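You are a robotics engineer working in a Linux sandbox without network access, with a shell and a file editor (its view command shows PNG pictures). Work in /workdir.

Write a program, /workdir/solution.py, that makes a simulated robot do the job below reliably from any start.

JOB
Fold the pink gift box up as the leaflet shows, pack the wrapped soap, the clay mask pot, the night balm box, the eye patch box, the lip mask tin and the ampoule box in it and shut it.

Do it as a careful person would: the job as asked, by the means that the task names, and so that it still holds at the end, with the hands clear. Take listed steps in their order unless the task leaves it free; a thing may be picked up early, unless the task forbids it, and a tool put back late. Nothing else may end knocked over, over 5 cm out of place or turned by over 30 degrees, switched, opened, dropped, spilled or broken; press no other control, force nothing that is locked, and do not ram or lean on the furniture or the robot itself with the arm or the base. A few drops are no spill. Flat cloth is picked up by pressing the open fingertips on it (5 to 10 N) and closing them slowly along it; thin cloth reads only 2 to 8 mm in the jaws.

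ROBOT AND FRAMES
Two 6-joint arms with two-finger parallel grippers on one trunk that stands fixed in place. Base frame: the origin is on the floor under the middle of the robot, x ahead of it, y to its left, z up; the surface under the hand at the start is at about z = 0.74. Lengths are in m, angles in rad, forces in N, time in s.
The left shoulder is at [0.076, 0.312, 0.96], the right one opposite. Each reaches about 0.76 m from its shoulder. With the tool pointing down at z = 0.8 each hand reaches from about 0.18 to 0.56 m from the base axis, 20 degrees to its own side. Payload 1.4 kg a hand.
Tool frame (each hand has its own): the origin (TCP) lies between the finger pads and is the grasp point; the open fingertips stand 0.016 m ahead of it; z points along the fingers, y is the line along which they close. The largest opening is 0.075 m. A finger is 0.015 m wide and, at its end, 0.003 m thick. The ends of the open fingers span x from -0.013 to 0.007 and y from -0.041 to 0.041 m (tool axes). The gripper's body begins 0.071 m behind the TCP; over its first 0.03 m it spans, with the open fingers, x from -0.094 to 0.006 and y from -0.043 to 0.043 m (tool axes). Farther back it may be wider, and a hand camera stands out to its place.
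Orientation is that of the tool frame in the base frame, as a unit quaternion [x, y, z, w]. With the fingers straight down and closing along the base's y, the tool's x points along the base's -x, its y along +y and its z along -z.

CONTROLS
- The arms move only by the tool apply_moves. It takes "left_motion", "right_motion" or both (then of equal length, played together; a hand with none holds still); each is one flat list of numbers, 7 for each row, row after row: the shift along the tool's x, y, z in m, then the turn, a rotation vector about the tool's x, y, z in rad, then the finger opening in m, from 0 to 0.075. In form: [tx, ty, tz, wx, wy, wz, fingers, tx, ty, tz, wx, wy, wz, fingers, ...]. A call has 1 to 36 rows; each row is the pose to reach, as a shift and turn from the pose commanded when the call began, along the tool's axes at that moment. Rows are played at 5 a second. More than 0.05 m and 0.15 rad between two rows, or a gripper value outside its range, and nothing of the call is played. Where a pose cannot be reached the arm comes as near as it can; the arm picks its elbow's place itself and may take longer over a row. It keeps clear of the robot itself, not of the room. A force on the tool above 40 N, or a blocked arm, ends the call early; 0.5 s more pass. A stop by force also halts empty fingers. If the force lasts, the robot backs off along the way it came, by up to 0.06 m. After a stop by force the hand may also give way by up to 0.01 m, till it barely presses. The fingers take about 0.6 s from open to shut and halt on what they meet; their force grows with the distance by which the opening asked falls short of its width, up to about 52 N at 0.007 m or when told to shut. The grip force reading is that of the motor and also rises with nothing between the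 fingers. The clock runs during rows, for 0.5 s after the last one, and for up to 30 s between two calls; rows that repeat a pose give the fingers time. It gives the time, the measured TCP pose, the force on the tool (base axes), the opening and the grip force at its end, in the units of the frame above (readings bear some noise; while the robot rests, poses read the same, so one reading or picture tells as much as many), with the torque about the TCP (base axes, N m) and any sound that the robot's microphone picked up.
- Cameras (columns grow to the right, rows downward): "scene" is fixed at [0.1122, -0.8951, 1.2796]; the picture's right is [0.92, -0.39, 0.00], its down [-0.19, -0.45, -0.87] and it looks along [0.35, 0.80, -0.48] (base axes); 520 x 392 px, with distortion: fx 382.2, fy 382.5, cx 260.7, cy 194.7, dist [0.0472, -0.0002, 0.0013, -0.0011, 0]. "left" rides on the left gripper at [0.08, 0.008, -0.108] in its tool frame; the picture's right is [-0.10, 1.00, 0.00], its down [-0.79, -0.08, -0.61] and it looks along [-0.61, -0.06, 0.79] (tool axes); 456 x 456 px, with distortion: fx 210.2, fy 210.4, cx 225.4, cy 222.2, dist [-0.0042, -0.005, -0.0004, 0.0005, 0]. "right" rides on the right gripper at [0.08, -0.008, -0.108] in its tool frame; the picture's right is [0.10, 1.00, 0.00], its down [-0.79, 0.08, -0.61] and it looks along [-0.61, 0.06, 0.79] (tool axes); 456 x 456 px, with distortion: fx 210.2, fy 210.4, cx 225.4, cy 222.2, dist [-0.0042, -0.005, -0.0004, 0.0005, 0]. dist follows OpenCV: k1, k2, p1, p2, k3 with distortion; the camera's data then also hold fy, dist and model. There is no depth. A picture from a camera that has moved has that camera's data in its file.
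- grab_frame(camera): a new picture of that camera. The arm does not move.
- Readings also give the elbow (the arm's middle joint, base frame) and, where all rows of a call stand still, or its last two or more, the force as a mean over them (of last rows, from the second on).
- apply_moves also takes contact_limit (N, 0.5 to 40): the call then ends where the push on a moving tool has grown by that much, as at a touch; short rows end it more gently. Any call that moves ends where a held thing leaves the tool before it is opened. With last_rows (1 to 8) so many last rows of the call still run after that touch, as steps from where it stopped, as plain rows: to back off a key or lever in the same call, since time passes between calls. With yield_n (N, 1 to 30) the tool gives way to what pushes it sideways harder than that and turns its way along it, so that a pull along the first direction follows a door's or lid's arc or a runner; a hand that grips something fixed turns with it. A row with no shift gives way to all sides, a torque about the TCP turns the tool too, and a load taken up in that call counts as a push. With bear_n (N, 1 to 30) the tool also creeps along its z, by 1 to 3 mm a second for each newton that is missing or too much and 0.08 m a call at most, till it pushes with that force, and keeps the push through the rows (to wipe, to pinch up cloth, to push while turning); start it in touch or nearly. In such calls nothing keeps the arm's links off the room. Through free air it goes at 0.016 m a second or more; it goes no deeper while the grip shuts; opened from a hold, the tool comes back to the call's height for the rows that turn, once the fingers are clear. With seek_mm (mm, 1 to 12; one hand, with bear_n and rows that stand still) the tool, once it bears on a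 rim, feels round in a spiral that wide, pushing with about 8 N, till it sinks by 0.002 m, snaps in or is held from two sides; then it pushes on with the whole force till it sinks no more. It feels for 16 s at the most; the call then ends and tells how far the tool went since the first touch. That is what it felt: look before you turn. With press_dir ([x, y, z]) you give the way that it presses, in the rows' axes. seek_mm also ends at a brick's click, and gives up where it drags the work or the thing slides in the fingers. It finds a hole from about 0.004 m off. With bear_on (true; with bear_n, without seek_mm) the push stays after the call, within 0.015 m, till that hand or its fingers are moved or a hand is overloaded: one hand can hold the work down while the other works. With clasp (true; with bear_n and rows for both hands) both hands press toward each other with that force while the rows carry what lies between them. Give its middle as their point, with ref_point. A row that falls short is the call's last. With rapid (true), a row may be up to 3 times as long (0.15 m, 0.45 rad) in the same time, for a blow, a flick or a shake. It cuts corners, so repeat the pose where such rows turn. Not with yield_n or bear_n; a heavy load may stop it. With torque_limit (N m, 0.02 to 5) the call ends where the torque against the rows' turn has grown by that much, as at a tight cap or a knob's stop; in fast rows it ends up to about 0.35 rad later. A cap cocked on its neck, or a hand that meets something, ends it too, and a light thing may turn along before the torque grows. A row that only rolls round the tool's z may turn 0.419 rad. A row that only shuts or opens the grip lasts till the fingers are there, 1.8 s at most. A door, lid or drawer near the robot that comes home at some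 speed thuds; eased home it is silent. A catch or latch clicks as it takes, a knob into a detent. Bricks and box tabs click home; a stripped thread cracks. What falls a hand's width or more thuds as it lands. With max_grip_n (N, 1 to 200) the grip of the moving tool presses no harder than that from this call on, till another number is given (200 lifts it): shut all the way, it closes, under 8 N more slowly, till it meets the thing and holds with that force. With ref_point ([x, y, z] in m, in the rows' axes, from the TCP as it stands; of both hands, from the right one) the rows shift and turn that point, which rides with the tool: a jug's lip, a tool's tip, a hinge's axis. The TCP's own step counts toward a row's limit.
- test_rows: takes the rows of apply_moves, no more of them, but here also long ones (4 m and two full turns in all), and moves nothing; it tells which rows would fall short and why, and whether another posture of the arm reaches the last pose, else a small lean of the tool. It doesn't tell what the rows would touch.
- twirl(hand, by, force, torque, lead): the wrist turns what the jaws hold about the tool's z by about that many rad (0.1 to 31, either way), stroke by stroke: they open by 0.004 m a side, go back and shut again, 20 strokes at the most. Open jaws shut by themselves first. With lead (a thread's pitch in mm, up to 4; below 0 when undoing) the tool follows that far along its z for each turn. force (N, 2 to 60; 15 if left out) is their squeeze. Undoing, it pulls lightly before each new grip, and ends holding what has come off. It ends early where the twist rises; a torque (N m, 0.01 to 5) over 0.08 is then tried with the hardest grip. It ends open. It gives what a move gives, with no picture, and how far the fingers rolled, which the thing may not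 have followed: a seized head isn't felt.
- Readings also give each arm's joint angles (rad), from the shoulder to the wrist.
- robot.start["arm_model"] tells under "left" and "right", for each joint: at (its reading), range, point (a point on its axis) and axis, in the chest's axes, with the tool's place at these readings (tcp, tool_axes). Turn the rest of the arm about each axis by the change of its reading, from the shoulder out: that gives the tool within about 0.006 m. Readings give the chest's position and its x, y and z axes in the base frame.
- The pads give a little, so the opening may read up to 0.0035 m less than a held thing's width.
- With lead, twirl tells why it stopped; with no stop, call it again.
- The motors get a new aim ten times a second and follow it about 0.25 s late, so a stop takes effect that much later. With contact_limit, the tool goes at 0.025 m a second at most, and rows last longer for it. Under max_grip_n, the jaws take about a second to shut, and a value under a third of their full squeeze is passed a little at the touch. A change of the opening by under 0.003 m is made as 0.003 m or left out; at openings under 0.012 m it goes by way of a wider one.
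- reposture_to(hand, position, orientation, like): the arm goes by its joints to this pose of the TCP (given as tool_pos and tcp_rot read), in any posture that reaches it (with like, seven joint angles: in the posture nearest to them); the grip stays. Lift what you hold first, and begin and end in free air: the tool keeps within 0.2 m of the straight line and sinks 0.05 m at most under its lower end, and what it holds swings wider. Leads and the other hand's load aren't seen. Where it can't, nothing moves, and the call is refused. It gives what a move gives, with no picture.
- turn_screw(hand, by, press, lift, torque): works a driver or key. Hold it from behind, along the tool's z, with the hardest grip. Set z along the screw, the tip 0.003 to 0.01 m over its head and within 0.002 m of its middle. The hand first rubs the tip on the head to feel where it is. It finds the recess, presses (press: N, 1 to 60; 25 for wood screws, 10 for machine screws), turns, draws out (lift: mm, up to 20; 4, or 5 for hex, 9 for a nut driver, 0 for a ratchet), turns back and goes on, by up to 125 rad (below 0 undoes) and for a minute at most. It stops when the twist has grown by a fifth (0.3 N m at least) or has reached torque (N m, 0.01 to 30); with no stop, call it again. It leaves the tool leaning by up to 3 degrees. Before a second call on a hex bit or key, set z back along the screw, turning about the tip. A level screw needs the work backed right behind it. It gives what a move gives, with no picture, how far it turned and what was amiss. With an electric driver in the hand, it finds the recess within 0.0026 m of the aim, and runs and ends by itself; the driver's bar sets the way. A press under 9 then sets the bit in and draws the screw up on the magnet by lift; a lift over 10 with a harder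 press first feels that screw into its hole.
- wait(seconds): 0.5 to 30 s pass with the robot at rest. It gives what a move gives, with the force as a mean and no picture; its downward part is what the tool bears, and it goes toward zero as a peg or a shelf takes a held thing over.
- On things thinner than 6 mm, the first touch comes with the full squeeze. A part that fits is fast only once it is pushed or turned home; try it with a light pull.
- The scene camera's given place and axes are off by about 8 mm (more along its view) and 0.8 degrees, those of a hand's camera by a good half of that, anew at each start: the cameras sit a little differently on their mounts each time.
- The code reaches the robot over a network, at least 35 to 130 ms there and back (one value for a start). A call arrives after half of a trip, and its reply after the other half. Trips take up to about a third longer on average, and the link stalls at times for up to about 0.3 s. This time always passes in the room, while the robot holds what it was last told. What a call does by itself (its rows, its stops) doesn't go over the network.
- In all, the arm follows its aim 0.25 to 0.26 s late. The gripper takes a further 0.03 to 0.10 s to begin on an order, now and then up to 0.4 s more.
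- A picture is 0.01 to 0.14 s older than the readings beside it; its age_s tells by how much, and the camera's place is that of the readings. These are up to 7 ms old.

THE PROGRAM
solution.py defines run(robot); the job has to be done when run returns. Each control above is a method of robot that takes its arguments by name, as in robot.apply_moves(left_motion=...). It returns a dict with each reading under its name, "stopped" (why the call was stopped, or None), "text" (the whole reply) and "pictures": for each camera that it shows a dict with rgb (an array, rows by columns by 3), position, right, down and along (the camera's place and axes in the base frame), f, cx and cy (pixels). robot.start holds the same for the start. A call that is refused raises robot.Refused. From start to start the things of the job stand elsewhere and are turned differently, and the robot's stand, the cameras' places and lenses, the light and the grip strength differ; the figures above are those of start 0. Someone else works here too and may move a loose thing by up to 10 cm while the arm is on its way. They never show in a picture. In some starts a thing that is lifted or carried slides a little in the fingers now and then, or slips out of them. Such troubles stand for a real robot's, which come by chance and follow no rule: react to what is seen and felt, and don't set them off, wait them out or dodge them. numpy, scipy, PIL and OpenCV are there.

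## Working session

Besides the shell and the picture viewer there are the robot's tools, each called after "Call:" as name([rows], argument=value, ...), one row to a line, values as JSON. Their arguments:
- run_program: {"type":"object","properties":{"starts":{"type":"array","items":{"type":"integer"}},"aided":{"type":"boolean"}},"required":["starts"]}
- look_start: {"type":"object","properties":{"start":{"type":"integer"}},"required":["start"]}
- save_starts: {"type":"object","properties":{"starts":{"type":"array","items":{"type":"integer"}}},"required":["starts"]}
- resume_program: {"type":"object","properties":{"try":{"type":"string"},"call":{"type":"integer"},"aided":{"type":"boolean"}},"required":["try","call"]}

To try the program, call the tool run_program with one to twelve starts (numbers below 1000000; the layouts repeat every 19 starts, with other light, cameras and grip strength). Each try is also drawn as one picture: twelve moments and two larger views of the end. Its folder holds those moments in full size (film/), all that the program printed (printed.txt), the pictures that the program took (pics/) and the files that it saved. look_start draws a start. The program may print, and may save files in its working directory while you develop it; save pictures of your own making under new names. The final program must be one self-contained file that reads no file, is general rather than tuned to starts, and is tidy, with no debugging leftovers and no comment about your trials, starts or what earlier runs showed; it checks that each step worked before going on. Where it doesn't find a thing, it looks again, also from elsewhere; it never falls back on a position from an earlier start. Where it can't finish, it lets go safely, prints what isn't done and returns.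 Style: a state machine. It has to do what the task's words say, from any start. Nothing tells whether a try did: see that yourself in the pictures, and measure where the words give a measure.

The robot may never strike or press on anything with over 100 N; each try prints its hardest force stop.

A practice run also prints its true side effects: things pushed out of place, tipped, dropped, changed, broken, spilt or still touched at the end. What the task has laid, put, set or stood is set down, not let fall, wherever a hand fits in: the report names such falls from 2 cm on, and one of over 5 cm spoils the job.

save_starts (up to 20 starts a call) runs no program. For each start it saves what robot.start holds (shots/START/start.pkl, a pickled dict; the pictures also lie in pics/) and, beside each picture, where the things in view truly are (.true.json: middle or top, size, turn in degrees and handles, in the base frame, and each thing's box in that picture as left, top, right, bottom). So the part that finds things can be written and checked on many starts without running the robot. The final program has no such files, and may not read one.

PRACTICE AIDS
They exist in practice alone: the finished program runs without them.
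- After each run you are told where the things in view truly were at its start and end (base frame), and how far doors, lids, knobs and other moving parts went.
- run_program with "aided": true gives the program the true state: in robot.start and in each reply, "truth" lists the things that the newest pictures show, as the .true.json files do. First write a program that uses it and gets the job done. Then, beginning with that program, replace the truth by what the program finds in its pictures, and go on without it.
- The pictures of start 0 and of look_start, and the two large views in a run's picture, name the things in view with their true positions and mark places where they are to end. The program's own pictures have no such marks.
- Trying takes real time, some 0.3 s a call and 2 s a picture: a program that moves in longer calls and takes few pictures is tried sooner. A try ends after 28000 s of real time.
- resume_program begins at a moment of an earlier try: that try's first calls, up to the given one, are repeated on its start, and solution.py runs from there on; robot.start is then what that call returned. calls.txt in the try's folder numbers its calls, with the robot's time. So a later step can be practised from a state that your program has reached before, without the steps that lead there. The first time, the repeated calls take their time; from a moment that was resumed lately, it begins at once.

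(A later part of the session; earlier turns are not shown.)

```bash
cd /workdir/dev; cat p6_rig.py p9_pack.py p9z_job.py
```

```text
# ---------------------------------------------------------------- looking and making room

SPOTS = (("lid", -0.2), ("floor", -0.04), ("floor", 0.04), ("front", 0.1), ("inner", 0.165))
TIPS = ((0, 0), (18, 0), (36, 0), (-25, 0), (0, 36), (0, -36), (28, 28), (28, -28))
GAZE = np.array([0.024, 0.0, 0.156])    # middle of what a hand's camera sees best, tool frame


def heading(degrees):
    return np.array([math.cos(math.radians(degrees)), math.sin(math.radians(degrees)), 0.0])


def upright(degrees, tip_forward=0.0, tip_aside=0.0):
    """Fingers down with the camera side towards a heading, or tipped away from the camera,
    or to its side."""
    return axes(-UP, heading(degrees)) @ rot_exp(np.radians([tip_aside, -tip_forward, 0.0]))


def places(x, y, yaw):
    """Motions on the table, as an array of poses."""
    x, y, yaw = np.broadcast_arrays(x, y, yaw)
    T = np.tile(np.eye(4), x.shape + (1, 1))
    T[..., 0, 0], T[..., 0, 1], T[..., 0, 3] = np.cos(yaw), -np.sin(yaw), x
    T[..., 1, 0], T[..., 1, 1], T[..., 1, 3] = np.sin(yaw), np.cos(yaw), y
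    return T


class Way:
    """A way of doing a step: the arm, its farthest poses for the box at the origin, what speaks
    against it, and whatever else the step needs."""
    elbow = 0.0                         # how far the elbow has to be bent at the first pose
    beside = slice(None)                # of the other arm's poses, those that it meets

    def __init__(self, arm, poses, cost=0.0, **details):
        self.arm, self.poses, self.cost = arm, np.array(poses), cost
        self.__dict__.update(details)

    def reached(self, T, spare):
        """For each of some places of the box, whether the arm reaches all of the poses."""
        good = self.arm.kin.solve(T @ self.poses[0])[:, 2] > self.elbow + 8 * spare
        for target in self.poses:
            good[good] = self.arm.reaches(T[good] @ target, spare)
        return good

    def price(self, T):
        return self.cost + 0.3 * self.arm.effort(T @ self.poses[0])


class Rig:
    """The robot with its newest reading, and what it knows of the box and the table."""

    def __init__(self, robot):
        self.robot, self.reading, self.heard = robot, dict(robot.start), ""
        self.estimate, self.room = Estimate(), None
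        self.unseen = None                  # the arm and the stroke whose outcome isn't seen yet
        self.arms = {hand: Arm(self, hand) for hand in HANDS}
        self.left, self.right = self.arms.values()

    def call(self, name, **arguments):
        reply = getattr(self.robot, name)(**arguments)
        self.reading, self.heard = self.reading | reply, self.heard + (reply.get("heard") or "")
        return reply

    def picture(self, camera):
        return self.call("grab_frame", camera=camera)["pictures"][camera]

    @property
    def box(self):
        return self.estimate.box

    @property
    def place(self):
        """Motion from the box at the origin to where it stands."""
        return places(*self.estimate.mean[:3])

    @property
    def model(self):
        """The box as it is folded now, at the origin."""
        return self.box.moved(0, 0, 0)

    def view(self, camera):
        picture = self.picture(camera)
        return View(picture) if camera == "scene" else self.arms[camera].view(picture)

    def face(self, arm, point, avoid=None):
        """Bring a hand's camera over a point, or as near to that as it gets."""
        inward = unit((arm.kin.base - point) * [1, 1, 0])
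        ways = [(degrees, tip, back) for degrees in range(0, 360, 15) for tip in (0, 15, 30)
                for back in (0, 0.05, 0.1, 0.15, -0.05)]
        poses = np.array([tool_at(point + back * inward, upright(degrees, tip), GAZE)
                          for degrees, tip, back in ways])
        cost = arm.effort(poses) + [0.02 * tip + 20 * abs(back) for _, tip, back in ways]
        if avoid is not None:
            cost += 5 * np.maximum(poses[:, :3, 0] @ avoid[:3, 0], 0)
        self.reach(arm, poses[np.argmin(cost + 100 * ~arm.reaches(poses))])

    def look(self, arm, at=(0.0, 0.0), groups=()):
        """Look at the box from over a point of it, and from elsewhere if that doesn't do."""
        self.estimate.loosen(0.01, *CREASES)
        if abs(arm.other.goal[1, 3] - self.box.y) < 0.3:
            self.park(arm.other)
        for attempt in range(4):
            self.face(arm, carry(self.box.frame(), [*at, 0.0]), arm.goal if attempt else None)
            views = [self.view(arm.hand), self.view("scene")]
            if attempt > 1:
                self.estimate.find(views[1])
            if self.estimate.update(views, groups):
                return
            self.estimate.disturb(0.02)
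        raise Trouble("the box isn't seen as expected")

    def glance(self, arm):
        """From where a hand is about to work, make sure of where the box stands."""
        before = self.place
        self.estimate.disturb(0.004)
        seen = self.estimate.update([self.view(arm.hand), self.view("scene")])
        shift, angle = apart(before, self.place)
        if not seen or shift > 0.02 or angle > 0.15:
            raise Trouble("the box isn't where it was")

    def review(self):
        """See what the last stroke has done."""
        if self.unseen:
            arm, stroke = self.unseen
            self.estimate.disturb(0.008)
            self.estimate.loosen(0.07, *[name for name in CREASES if any(
                self.estimate.angle(crease) > 5 for crease in lineage(name)[:-1])])
            self.look(arm, stroke.watched, stroke.outcomes)
            self.unseen = None

    def holds(self, spots=SPOTS, later=()):
        """The ways to press on the box with the shut fingertips, where it lies on the table, clear
        of its panels as they are now and as they will be folded later."""
        model, found = self.model, []
        rims, frames = np.vstack([model.folded(f).rims() for f in ({}, *later)]), model.frames()
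        for (name, v), u in itertools.product(spots, (0.0, -0.06, 0.06)):
            if carry(frames[name], [u, v, 0.0])[2] > TABLE + 0.006:
                continue
            point = np.array([u, v, TABLE + CARD])
            for degrees, tip in itertools.product(range(0, 360, 20), TIPS):
                T = tool_at(point, upright(degrees, *tip))
                if not touches([shifted(T, k * UP) for k in (0, 0.02, 0.04)], 0.0, rims, 0.009):
                    found += [Way(arm, [T, shifted(T, 0.08 * UP)],
                                  0.03 * math.hypot(*tip) + 10 * abs(u), point=point)
                              for arm in self.arms.values()]
        return found

    def team(self, way, helps, T, spare):
        """For a way of doing a step at a place of the box, the best of each group of ways for the
        other hand to help, and what speaks against the whole."""
        balls, price, chosen = way.arm.kin.balls(T @ way.poses), way.price(T), []
        for group in helps:
            group = [other for other in group if other.arm is not way.arm]
            if not group:
                return np.inf, None
            gaps = arms_apart(balls[group[0].beside], way.arm.other.kin.balls(
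                T @ np.array([other.poses for other in group])))
            costs = np.where(gaps > 0.012 + spare, 200 * np.maximum(0.05 - gaps, 0)
                             + [other.cost for other in group], np.inf)
            price += costs.min()
            chosen.append(group[int(np.argmin(costs))])
        return price, (way, *chosen)

    def choose(self, ways, helps, footing, T, spare):
        """The first of some places of the box at which a step can be done, and how."""
        able = (np.array([way.reached(T, spare) for way in ways]) & self.room.bears(T, footing, spare)
                & (self.room.leeway(self.model, T) > 0.012 + spare))
        for k in np.flatnonzero(able.any(0))[:40]:
            near = []
            for group in helps:
                poses = T[k] @ np.array([other.poses for other in group])
                reached = {arm: arm.reaches(poses, spare).all(1) for arm in self.arms.values()}
                near.append([other for n, other in enumerate(group) if reached[other.arm][n]])
            price, team = min((self.team(way, near, T[k], spare)
                               for way in itertools.compress(ways, able[:, k])), key=lambda t: t[0])
            if price < np.inf:
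                return k, team
        return None, None

    def station(self, ways, helps=(), footing=()):
        """See to it that the box stands where one of some ways of doing a step is in reach,
        together with one way of each group of helps, and with the points of footing over the
        table. It gives the best ways, or None if there is no such place."""
        turns = np.radians(np.arange(-64, 65, 8)) if self.handles() else [0.0]
        shifts = np.array(np.meshgrid(np.arange(-0.21, 0.22, 0.015), np.arange(-0.3, 0.31, 0.03),
                                      turns)).reshape(3, -1).T
        shifts = shifts[np.argsort(np.linalg.norm(shifts * [1, 1, 0.2], axis=1))]
        for _ in range(5 if ways and all(helps) else 0):
            for spare in (0.008, 0.0):
                team = self.choose(ways, helps, footing, self.place[None], spare)[1]
                if team:
                    return team
            now = self.estimate.mean[:3]
            goals = now + shifts[self.room.passable(self.model, now, shifts)]
            batches = itertools.product((0.018, 0.01), np.array_split(goals, len(goals) // 100 + 1))
            for spare, batch in batches:
                k, team = self.choose(ways, helps, footing, places(*batch.T), spare)
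                if team:
                    self.slide(batch[k])
                    break
            else:
                break
        return None

    def fly(self, arm, T, width=OPEN, height=0.1):
        """Bring a hand to a pose in free air, as high as it takes to pass over the box."""
        rims = self.box.rims()
        for height in np.arange(height, 0.24, 0.04):
            since, over = arm.lifted(arm.goal, height), arm.lifted(T, height)
            if not touches(arm.route(over, since)[1:-1] or [over], OPEN, rims, 0.015):
                break
        arm.rise(height)
        arm.travel(over, width)
        if over is not T:
            arm.move(T)

    def park(self, arm):
        """Bring a hand to where it waits, after the other one if that is in its way."""
        arm.rise(0.1)
        if arm.gap(arm.route(arm.berth)) < 0:
            self.fly(arm.other, arm.other.berth, arm.other.width)
        self.fly(arm, arm.berth)

    def clear_for(self, arm, poses):
        """Take the other hand out of the way of one that is to go to some poses."""
        if arm.gap(arm.route(poses[0]) + list(poses)) < 0.03:
            self.park(arm.other)

    def reach(self, arm, T, width=OPEN):
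        """Bring a hand to a pose over the box."""
        self.clear_for(arm, [T])
        self.fly(arm, T, width, 0.07)

    def join(self, arm, T, width):
        """Bring a hand to a pose over the box, round the other one, which holds the box."""
        arm.rise(0.1)
        enough = min(0.015, arm.gap([T]) - 0.002, arm.gap([arm.goal]) - 0.002)
        away = unit((arm.kin.base - arm.other.kin.base) + (T - arm.other.goal)[:3, 3] * [3, 3, 0])
        shifts = [far * turn(UP, angle) @ away + up * UP for far in (0.06, 0.12, 0.18)
                  for up in (0.02, 0.08) for angle in (0.0, 0.8, -0.8)]
        detours = [[]] + [[shifted(T, way)] for way in shifts] + [
            [shifted(arm.goal, way), shifted(T, way)] for way in shifts] + [[arm.berth]]
        for stops in detours:
            legs = zip([*stops, T], [arm.goal, *stops])
            if all(arm.reaches(end) and arm.gap(arm.route(end, since)) > enough
                   for end, since in legs):
                break
        for stop in (*stops, T):
            arm.travel(stop, width)

    def pin(self, hold, force=12.0):
        """Press the box on the table, or take it by a side."""
        arm, (T, over) = hold.arm, self.place @ hold.poses
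        if hold.point is None:
            self.reach(arm, over, 0.04)
            arm.move(T, step=0.02, hold=1)
            arm.settle(0.003)
            arm.move(width=0, hold=2, max_grip_n=20)
        else:
            self.reach(arm, over, 0.0)
            arm.bear(T, carry(self.place, hold.point), force)

    def unpin(self, hold):
        if hold.point is None:
            hold.arm.move(width=0.04, hold=1, max_grip_n=200)
        else:
            hold.arm.lift_off()
        hold.arm.move(shifted(hold.arm.goal, 0.065 * UP))

    def let_go(self):
        """After a mishap, bring both hands back to where they wait."""
        for _ in range(3):
            try:
                for arm in self.arms.values():
                    arm.back_out()
                for arm in sorted(self.arms.values(), key=lambda arm: -arm.gap(arm.route(arm.berth))):
                    arm.travel(arm.berth, OPEN)
                return
            except Halt:
                continue

    def handles(self, later=()):
        """The ways to take the box by a side that stands, clear of its other panels as they are
        now and as they will be folded later."""
        model, found = self.model, []
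        for name in ("near", "far"):
            angle = math.degrees(model.folds[name])
            own = [panel for panel in PANELS if name in lineage(panel)]
            rims = np.vstack([model.folded(folds).rims(*own) for folds in ({}, *later)])
            for side, pitch, along in itertools.product(
                    (1, -1) if angle > 70 else (), (0, 18, -18, 35, -35), (0.0, 0.025, -0.025)):
                crease = Crease(model, name, along)
                T = tool_at(crease.at(crease.length - 0.02, angle), crease.grip(angle, side, pitch))
                poses = [T, shifted(T, 0.07 * UP)]
                if (not touches(poses, 0.04, rims, 0.009)
                        and along * (T[:3, 0] @ crease.axis) > -0.001):
                    found += [Way(arm, poses, 0.03 * abs(pitch) + 10 * abs(along), point=None)
                              for arm in self.arms.values()]
        return found

    def slide(self, goal):
        """Move the box on the table, as far towards a goal as one hand gets."""
        now = self.estimate.mean[:3].copy()
        stops = np.linspace(now, goal, int(np.linalg.norm((goal - now) * [1, 1, 0.2]) / 0.012) + 2)
        path, handles = places(*stops.T), self.handles()
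        ways = handles or self.holds([("floor", 0.0)])
        counts = [np.cumprod(way.reached(path, 0.0)).sum() for way in ways]
        count, way = max(zip(counts, ways), key=lambda item: (item[0], -item[1].price(path[0])))
        if count < 2:
            raise Trouble("the box is out of reach")
        self.clear_for(way.arm, path[[0, count // 2, count - 1]] @ way.poses[1])
        (self.haul if handles else self.drag)(way, path[:count])
        self.estimate.mean[:3] = stops[count - 1]
        self.estimate.disturb(0.015)
        self.look(way.arm)

    def haul(self, handle, path):
        """Move the box by a side."""
        self.pin(handle)
        handle.arm.move(*path @ shifted(handle.poses[0], 0.002 * UP), hold=1)
        handle.arm.settle(0.003)
        self.unpin(handle)

    def drag(self, hold, path):
        """Move the box with a fingertip pressed on its floor."""
        arm, point, T = hold.arm, hold.point, hold.poses[0]
        self.pin(hold, 10.0)
        friction = -4 * unit((path[-1] - path[0])[:3, 3])
        for part in np.array_split(path, len(path) // 8 + 1):
            arm.move(*[arm.pressing(P @ T, carry(P, point), 10 * UP + friction) for P in part])
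            arm.keep(part[-1] @ T, 10)
        for _ in range(3):
            if apart(path[-1] @ T, arm.tool())[0] > 0.006:
                arm.move(hold=1)
                arm.keep(path[-1] @ T, 10)
        arm.lift_off()


# ---------------------------------------------------------------- packing

PINCH = np.array([-0.001, 0.0, 0.009])  # where the pads hold a thing, tool frame
CARRY = 0.075                           # height at which things are carried


class Item:
    """A thing to pack: its size and its place in the box in mm, and where it was last seen, as
    the pose of the middle of its bottom."""

    def __init__(self, name, size, is_round, slot):
        self.name, self.size, self.is_round = name, np.array(size) / 1000, is_round
        self.slot, self.place = np.array([*slot, 0]) / 1000 + (TABLE + CARD) * UP, None
        corners = np.array([[1, 1, 0], [-1, 1, 0], [-1, -1, 0], [1, -1, 0]])
        ring = ([heading(a) for a in range(0, 360, 12)] if is_round
                else np.linspace(corners, np.roll(corners, 1, 0), 10).reshape(-1, 3))
        self.rim = (np.array(ring) / 2 + UP) * self.size

    def slots(self):
        """The ways that it may lie in the box at the origin, with its length along v."""
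        step = 15 if self.is_round else 90 if self.size[0] == self.size[1] else 180
        return np.array([pose(turn(UP, math.radians(a)), self.slot) for a in range(90, 450, step)])

    def grips(self, arms):
        """The ways to take it from above; far off, the hand leans and takes its near end."""
        found = []
        for degrees in range(0, 360, 15 if self.is_round else 90):
            for pitch, near in ((0, 0), (10, 0), (20, 0), (30, 0), (37, 0), (40, 0.01), (43, 0.014)):
                if not (near and self.is_round):
                    width = self.size[int(degrees % 180 == 0)]
                    T = tool_at(near * heading(degrees) + (0.014 + 0.0001 * pitch) * UP,
                                upright(degrees, pitch), PINCH)
                    over = shifted(T, (CARRY - 0.005) * UP + 0.0005 * pitch * heading(degrees))
                    found += [Way(arm, [T, over], 0.05 * pitch + 50 * width, width=width)
                              for arm in arms]
        return found


def crowding(grip, T, points, play):
    """What speaks against a grip on a thing at some place, with points of other things round it."""
    poses = [blend(*(T @ grip.poses), t) for t in (0.0, 0.25, 0.5, 1.0)]
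    near = [touches(poses, width, points, margin) for margin in (0.0, 0.003, 0.006)
            for width in [min(grip.width + play, OPEN)]]
    return np.inf if near[0] else 3.0 * near[1] + 1.0 * near[2]


def plan_carry(rig, item, items):
    """A grip and a goal for a thing: its place in the box or, if no one grip does for that, a
    place on the table from where it can be taken again."""
    rims = np.vstack([rig.box.rims()] + [carry(other.place, other.rim) for other in items
                                         if other is not item and other.place is not None])
    grips, slots = item.grips(rig.arms.values()), rig.place @ item.slots()
    takes = {grip: grip.price(item.place) + crowding(grip, item.place, rims, 0.016)
             for grip in grips if grip.reached(item.place[None], 0.0)[0]}
    takes = {grip: cost for grip, cost in takes.items() if cost < np.inf}

    def puts(grips):
        found = [(crowding(grip, T, rims, 0.004), grip, T)
                 for grip in grips for T in slots[grip.reached(slots, 0.003)]]
        return [put for put in found if put[0] < np.inf]
    direct = puts(takes)
    if direct:
        return min(direct, key=lambda put: put[0] + takes[put[1]])[1:] + (True,)
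    later = {grip for cost, grip, _ in puts(grips[:14] if item.is_round else grips)}
    if item.is_round:
        later = [grip for grip in grips if any(
            grip.arm is other.arm and grip.cost == other.cost for other in later)]
    spots = rig.room.spots(rims)
    spots = spots[np.any([grip.reached(spots, 0.012) for grip in later], 0)] if later else spots[:0]
    spots = spots[np.argsort(np.linalg.norm(spots[:, :2, 3] - [rig.box.x, rig.box.y + 0.1], axis=1))]
    for grip in sorted(takes, key=takes.get):
        for T in spots[grip.reached(spots, 0.008)]:
            if crowding(grip, T, rims, 0.03) == 0:
                return grip, T, False
    raise Trouble(f"the {item.name} can't be brought to the box")


def take(rig, item, grip):
    arm, (T, over) = grip.arm, item.place @ grip.poses
    arm.move(blend(T, over, 0.35), width=min(grip.width + 0.02, OPEN), step=0.025, hold=1)
    arm.settle()
    arm.move(T, step=0.012, hold=1)
    arm.move(width=0, hold=2, max_grip_n=10)
    arm.move(blend(T, over, 0.3), over, step=0.02)


def put(rig, grip, goal):
    arm, (T, over) = grip.arm, goal @ grip.poses
    rig.reach(arm, over, 0.0)
    arm.move(blend(T, over, 0.4), step=0.025, hold=1)
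    arm.settle()
    arm.move(T, step=0.012, hold=1)
    arm.move(width=grip.width + 0.005, hold=2, max_grip_n=200)
    arm.move(blend(T, over, 0.3), over, step=0.02)


def goods():
    return [Item("lip mask tin", (42, 42, 18), True, (0, 31)),
            Item("eye patch box", (56, 44, 20), False, (54, -31)),
            Item("clay mask pot", (46, 46, 22), True, (-55, 31)),
            Item("wrapped soap", (60, 42, 22), False, (-54, -31)),
            Item("night balm box", (46, 46, 22), False, (55, 31)),
            Item("ampoule box", (60, 34, 18), False, (0, -31))]


# ---------------------------------------------------------------- the job

SIDES = ("near", "far")
EARS = [f"{side} {end} ear" for end in ("front", "back") for side in SIDES]


class Job:
    """The state machine. Each state judges by what was last seen whether its part is done. If it
    is, it names the next state; if not, it makes one stroke, whose outcome is looked at."""

    def __init__(self, robot):
        self.rig, self.items = Rig(robot), goods()
        self.turns = 0                      # made in the present state
        self.states = {                     # what each state does, and in how many turns at most
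            "find the box": (self.survey, 4),
            "raise the sides": (self.sides, 24),
            "fold the ears in": (self.ears, 16),
            "fold the front wall over": (self.front_wall, 22),
            "fold the lid's wings and flap": (self.lid_tabs, 40),
            "raise the back wall": (self.back_wall, 5),
            "pack the goods": (self.pack, 30),
            "shut the lid": (self.shut, 6)}

    def run(self):
        waiting = list(self.states)
        while waiting:
            state, most = self.states[waiting[0]]
            try:
                self.rig.review()
                if state():
                    waiting, self.turns = waiting[1:], 0
                    continue
            except Trouble as trouble:
                print(f"{waiting[0]}: {trouble}")
                self.rig.let_go()
            self.turns += 1
            if self.turns > most:
                break
        self.rig.let_go()
        print("Not done: " + ", ".join(waiting) if waiting else "The box is packed and shut.")

    def angle(self, name):
        return raised(self.rig.box, name)

    @staticmethod
    def need(made):
        if not made:
            raise Trouble("there is no room for the next stroke")

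    def survey(self):
        rig = self.rig
        view = View(rig.robot.start["pictures"]["scene"]) if not self.turns else rig.view("scene")
        if not rig.estimate.find(view):
            raise Trouble("the box isn't in sight")
        rig.estimate.update([view])
        rig.look(rig.right)
        view.correct(rig.estimate.mean[ERRORS["scene"]])
        rig.room = Room(view, rig.box)
        return True

    def sides(self):
        for name in SIDES:
            if self.angle(name) < 82:
                return self.need(scoop_side(self.rig, name) if self.angle(name) > 11
                                 else claw_up(self.rig, name, self.turns))
        return True

    def ears(self):
        for name in EARS:
            if self.angle(name) < 68:
                return self.need(fork_ear(self.rig, name))
            if "back" in name and self.angle(name) < 87:
                return self.need(squeeze_ear(self.rig, name))
        return True

    def front_wall(self):
        wall, bend = self.angle("front"), self.angle("inner")
        if wall > 80 and bend > 165:
            return True
        return self.need(tuck_front(self.rig) if wall > 20 and bend > 50
                         else lift_front(self.rig) if bend > 70
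                         else scoop_inner(self.rig) if bend > 11
                         else claw_up(self.rig, "inner", self.turns))

    def lid_tabs(self):
        for name, least, lasts in (("near wing", 87, (136, 126, 116)),
                                   ("far wing", 87, (136, 126, 116)), ("flap", 35, (96,))):
            angle = self.angle(name)
            if angle < least:
                return self.need(clamp_down(self.rig, name) if angle > 55
                                 else angle > 14 and swing_up(self.rig, name, *lasts)
                                 or claw_up(self.rig, name, self.turns))
        return True

    def back_wall(self):
        return self.angle("back") + self.angle("lid") > 12 or self.need(hoist_back(self.rig))

    def pack(self):
        return True

    def shut(self):
        return self.angle("back") + self.angle("lid") > 172 or self.need(shut_lid(self.rig))


def run(robot):
    Job(robot).run()
```

```bash
cd /workdir/dev; cat p7_fold.py
```

```text
# ---------------------------------------------------------------- strokes

PAD = 0.003                             # thickness of a fingertip
PRESS = 19.0                            # N with which the claw stands on the card


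def raised(box, name):
    """The angle at which a panel's edge stands over its crease."""
    return math.degrees(box.folds[name] + (box.folds["top"] if name == "inner" else 0))


def edge_crease(box, name, between_ears):
    """A panel's crease, at the place where a hand takes its edge."""
    return Crease(box, name, between_ears if name == "inner"
                  else -0.015 * PANELS[name].axis[1] * ("wing" in name))


def kinds_of(leans, pitches):
    """Ways to hold a hand at a crease and what speaks against them: its side, lean and pitch."""
    return {(side, lean, pitch): 0.1 * (abs(lean - leans[0]) + abs(pitch))
            for side in (1, -1) for lean in leans for pitch in pitches}


class Stroke:
    """A hand's work on the box. hover gives the pose and the opening from which it begins, poses
    its farthest poses, and play does it. Afterwards the box is looked at from over the watched
    point, where each group of outcomes lists the ways that some creases may stand."""
    footing = [(0.0, 0.0, 0.0)]         # points that have to be over the table
    elbow = 0.0

    def expect(self, name, low, high):
        """The stroke leaves a crease between two angles."""
        panel = PANELS[name]
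        self.watched = panel.hinge[:2] * [0.33, 0.85]
        self.outcomes = [choices(3.0, **{name: (low, high)})]


def perform(rig, plan, kinds, pins=None, aids=None, arms=None):
    """Make the best of some kinds of a stroke that plan gives for a box and a kind. Meanwhile the
    other hand holds the box down by one of the pins, and helps by one of the aids, if any are
    given. It tells whether there was room for that."""
    strokes = {kind: plan(rig.model, *kind) for kind in kinds}
    ways = [Way(arm, stroke.poses(), kinds[kind], kind=kind, elbow=stroke.elbow)
            for kind, stroke in strokes.items() for arm in arms or rig.arms.values()]
    team = rig.station(ways, [group for group in (pins, aids) if group is not None],
                       strokes[ways[0].kind].footing)
    if not team:
        return False
    way, *helps = team
    arm, stroke = way.arm, plan(rig.box, *way.kind)
    rig.unseen = arm, stroke
    if pins:
        rig.pin(helps[0], 15.0)
        rig.join(arm, *stroke.hover())
    else:
        rig.clear_for(arm, rig.place @ way.poses)
        rig.reach(arm, *stroke.hover())
    rig.glance(arm)
    plan(rig.box, *way.kind).play(arm, *helps[1 if pins else 0:])
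    if pins:
        rig.unpin(helps[0])
    return True


class Claw(Stroke):
    """The hand as a claw for a panel that lies flat: one fingertip stands on the card inside the
    crease, and the other takes the panel's edge by friction and brings it up as the hand rolls."""

    def __init__(self, box, name, side, pitch, roll, elbow):
        self.crease = edge_crease(box, name, side * (0.025 + 0.001 * pitch))
        self.side, self.pitch, self.roll, self.elbow = side, pitch, roll, elbow
        self.inset, self.flat = OPEN - self.crease.length - 0.009, raised(box, name) < 5
        self.footing = [self.crease.at(-0.03, 0), self.crease.at(self.crease.length + 0.015, 0)]
        self.expect(name, 0, raised(box, name) + 40)

    def sole(self, width, share):
        """A point between the inner fingertip (share 0) and the outer one (1), tool frame."""
        return np.array([0.0015 - 0.0055 * np.sign(self.pitch),
                         self.side * (width / 2 + PAD) * (1 - 2 * share), 0.016])

    def pose(self, roll, width=OPEN, share=0.0, place=None):
        if place is None:
            place = self.crease.at(-self.inset - PAD, 0)
        return tool_at(place, self.crease.grip(90 + roll, self.side, self.pitch),
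                       self.sole(width, share))

    def hover(self):
        return shifted(self.pose(0), 0.07 * UP), OPEN

    def poses(self):
        return [self.pose(0), self.hover()[0], self.pose(self.roll, 0.06)]

    def press(self, arm, rolls, share, opening=None, force=PRESS, **options):
        """Roll about the point that the hand stands on, wherever that has got to."""
        now = arm.get("gripper_width")
        place = carry(arm.tool(), self.sole(now, share))
        arm.move(*[arm.pressing(self.pose(roll, opening or now, share, place), place, force * UP)
                   for roll in rolls], turn_step=0.149, **options)
        arm.keep(None, force)

    def bite(self, arm, roll):
        """Stand on the card and close on the edge. At a flat panel both fingertips have to be
        down, and the fingers then stall. It gives the roll at which they do, or None."""
        share, shut = 0.4 if self.flat else 0.0, self.inset + self.crease.length - 0.005
        self.press(arm, [roll], share)
        for _ in range(4):
            before = arm.tool()[:3, 3]
            arm.move(width=shut, hold=2, max_grip_n=25)
            if not self.flat or arm.get("grip_force") > 8:
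                return roll
            outward = (arm.tool()[:3, 3] - before) @ self.crease.out > 0.002
            roll += 1.4 if outward else -1.4
            arm.move(width=OPEN, hold=1)
            self.press(arm, [roll], share)
        return None

    def play(self, arm):
        last = max(r for r in range(self.roll, 49) if r == self.roll or arm.reaches(self.pose(r, 0.06)))
        inward = unit((arm.kin.base - self.crease.point) * [1, 1, 0])
        roll = (-0.8 if self.flat else 1.7) + 1.2 * inward @ self.crease.out    # the arm gives way
        arm.touch(self.pose(roll))
        arm.trim = np.zeros(3)
        level = self.bite(arm, roll)
        if level is not None:
            roll = level + 6
            self.press(arm, [roll], 0, width=self.crease.length - 0.002, max_grip_n=6)
            with contextlib.suppress(Slip):
                while roll < last and arm.get("gripper_width") > self.crease.length:
                    rolls = np.minimum(roll + np.array([6.5, 13]), last)
                    roll = rolls[-1]
                    self.press(arm, np.unique(rolls), 0)
        arm.width = arm.get("gripper_width")
        self.press(arm, [roll], 0.4 * (level is None), OPEN, 8, width=OPEN, max_grip_n=200)
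        arm.trim, place = np.zeros(3), carry(arm.tool(), self.sole(OPEN, 0))
        arm.move(self.pose(roll, place=place + 0.012 * UP), self.pose(0, place=place + 0.08 * UP),
                 step=0.02)


def claw_up(rig, name, attempt):
    """Bring a flat panel's edge off the table, with as long a roll as there is room for."""
    pitches = np.roll([8, -8], attempt)
    return any(perform(rig, lambda box, *kind: Claw(box, name, *kind),
                       {(side, pitch, roll, elbow): 20 * k - 5 * side
                        for k, pitch in enumerate(pitches) for side in (1, -1)}, arms=[rig.right])
               for roll, elbow in ((42, 1.15), (34, 1.0), (26, 0.8)))


class Pinch(Stroke):
    """The hand holds a panel by its faces, over its edge, and swings it about the crease."""
    LIFT = 0.005                        # the crease is held a little off the table

    def __init__(self, box, name, side, pitch, last):
        self.crease, self.angle = edge_crease(box, name, 0.0), raised(box, name)
        self.side, self.pitch, self.last = side, pitch, last
        self.first = float(np.clip(52 + self.angle, 55, max(self.angle, 90)))
        edge = self.crease.at(self.crease.length, self.angle)
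        room = (edge[2] - TABLE - 0.003) / self.crease.way(self.first)[2]
        self.depth = min(room - 0.006 * abs(math.sin(math.radians(pitch))), 0.02)
        self.footing = [self.crease.at(-0.02, 0)]
        self.expect(name, 0, 100)

    def pose(self, angle, lift=0.0, aside=0.0):
        """With the panel's edge between the fingers, at an angle of the panel."""
        R = self.crease.grip(max(angle, self.first), self.side, self.pitch)
        edge = self.crease.at(self.crease.length, angle) + lift * UP
        return tool_at(edge - self.depth * self.crease.way(max(angle, self.first))
                       + aside * R[:, 1] * self.side, R)

    def approach(self):
        """Over the edge and round it, with the outer finger just clear of it."""
        T = self.pose(self.angle, aside=0.008)
        ends = carry(T, [[x, y, TIP[2]] for x in (-0.004, 0.007) for y in (-0.025, 0.025)])
        T = shifted(T, UP * max(TABLE + 0.003 - ends[:, 2].min(), 0.0))
        return [shifted(T, 0.075 * UP), shifted(T, 0.015 * UP - 0.012 * T[:3, 2]), T]

    def hover(self):
        return self.approach()[0], 0.044

    def poses(self):
        return self.approach() + [self.pose(a, self.LIFT)
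                                  for a in np.linspace(self.first, self.last, 5)]

    def play(self, arm):
        _, near, T = self.approach()
        arm.move(near, hold=1)
        arm.settle()
        arm.move(T, step=0.01)
        arm.move((self.pose(self.angle), 0.012), step=0.004)
        arm.move(width=0, hold=2, max_grip_n=12)
        angles = np.linspace(self.angle, self.last, int(abs(self.last - self.angle) / 8) + 2)
        arm.move(*[self.pose(a, self.LIFT * min(k / 3, 1)) for k, a in enumerate(angles)][1:],
                 hold=2, max_grip_n=35)
        rest = max(0.53 * self.last + 3, self.first)
        arm.move(*[self.pose(a, 0.5 * self.LIFT) for a in np.linspace(self.last, rest, 8)[1:]])
        arm.move(width=0.04, hold=1, max_grip_n=200)
        arm.move(shifted(arm.goal, 0.04 * self.crease.way(rest)))


def swing_up(rig, name, *lasts):
    """Pinch a panel whose edge is off the table and fold it to the first of some angles that
    there is room for."""
    return any(perform(rig, lambda box, *kind: Pinch(box, name, *kind),
                       {(side, pitch, last): 0.3 * abs(pitch) for side in (1, -1)
                        for pitch in (0, 15, -15, 28, -28)}, arms=[rig.right]) for last in lasts)


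class Clamp(Stroke):
    """One fingertip stands on the card behind a panel that is up, and the other one lays the
    panel down flat towards it."""
    RADIUS = 0.027                      # of the place where the outer fingertip pushes

    def __init__(self, box, name, side, pitch):
        self.crease, self.side, self.pitch = edge_crease(box, name, 0.0), side, pitch
        self.inset = self.crease.length + 0.005
        self.place = self.crease.at(-self.inset - PAD, 0)
        self.footing = [self.place]
        self.expect(name, 20, 110)

    def pose(self, roll, width, place):
        sole = [0.0015 - 0.0055 * np.sign(self.pitch), self.side * (width / 2 + PAD), TIP[2]]
        return tool_at(place, self.crease.grip(90 + roll, self.side, self.pitch), sole), width

    def at(self, angle, place):
        """With the outer fingertip on the panel at an angle of it."""
        out, up, _ = self.RADIUS * heading(angle) + [self.inset, 0, 0]
        return self.pose(math.degrees(math.atan2(up, out)), math.hypot(out, up), place)

    def poses(self):
        T = self.pose(7, OPEN, self.place)[0]
        return [shifted(T, 0.014 * self.crease.out + z * UP) for z in (0.08, 0.011)] + [T] + [
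            self.at(angle, self.place)[0] for angle in (90, 125, 180)]

    def hover(self):
        return self.poses()[0], OPEN

    def play(self, arm):
        over, beside, T = self.poses()[:3]
        arm.move(beside, step=0.025)
        arm.bear(T, self.place, 10.0)
        place = self.place + (arm.tool()[2, 3] - T[2, 3]) * UP
        rows = [self.pose(20, OPEN, place)] + [self.at(a, place) for a in range(60, 186, 8)]
        path = [(arm.pressing(T, place, 10 * UP), width) for T, width in rows]
        arm.move(*path, hold=4, max_grip_n=15)
        arm.move(*path[::-1], max_grip_n=200)
        arm.lift_off()
        arm.move(over)


def clamp_down(rig, name):
    return perform(rig, lambda box, *kind: Clamp(box, name, *kind),
                   {(side, pitch): 0.1 * abs(pitch) for side in (1, -1)
                    for pitch in (0, 12, -12, 24, -24)}, arms=[rig.right])


class Scoop(Stroke):
    """The pad of one open finger takes a panel's edge, which is off the table, and carries it round
    the crease; past the upright, the fingertip presses the panel down."""

    def __init__(self, box, name, side, lean, pitch):
        self.crease = edge_crease(box, name, side * (0.012 + 0.0005 * pitch))
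        self.side, self.axes = side, self.crease.grip(90 - lean, side, pitch)
        self.first, self.last = raised(box, name), 168 if name == "inner" else 172
        self.depth = min(self.crease.at(self.crease.length, self.first)[2] - TABLE - 0.004, 0.012)
        self.expect(name, 0, 110)

    def pose(self, angle, push=0.0):
        crease = self.crease
        depth = np.interp(angle, [self.first, max(70, self.first + 1)], [self.depth, 0.012])
        return tool_at(crease.at(crease.length, angle) - depth * crease.way(max(angle, 90))
                       - push * crease.out, self.axes, [0.0015, -self.side * OPEN / 2, TIP[2]])

    def approach(self):
        return [shifted(self.pose(self.first, -0.012), z * UP) for z in (0.075, 0.006, 0.0)]

    def hover(self):
        return self.approach()[0], OPEN

    def path(self):
        angles = np.linspace(self.first, self.last, int((self.last - self.first) / 7) + 2)
        pushes = np.interp(angles, [30, 60, 120, 160], [0.014, 0.008, 0.006, 0.0])
        return list(map(self.pose, angles, pushes))

    def retreat(self):
        """Let the panel come back to where it stays."""
        return [*map(self.pose, np.linspace(self.last, 88, 9)[1:]), self.pose(88, -0.006),
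                shifted(self.pose(88, -0.006), 0.05 * UP)]

    def poses(self):
        return self.approach()[::2] + self.path()[::-5] + self.retreat()[-1:]

    def play(self, arm):
        _, near, down = self.approach()
        arm.move(near, step=0.025, hold=1)
        arm.settle()
        arm.move(down, self.path()[0], step=0.01, hold=1)
        arm.move(*self.path(), hold=10)
        arm.move(*self.retreat())


def scoop_side(rig, name):
    return perform(rig, lambda box, *kind: Scoop(box, name, *kind), kinds_of((15, 7), (0, 15, -15)),
                   rig.holds(later=[{name: math.radians(a)} for a in (90, 125, 172)]))
```

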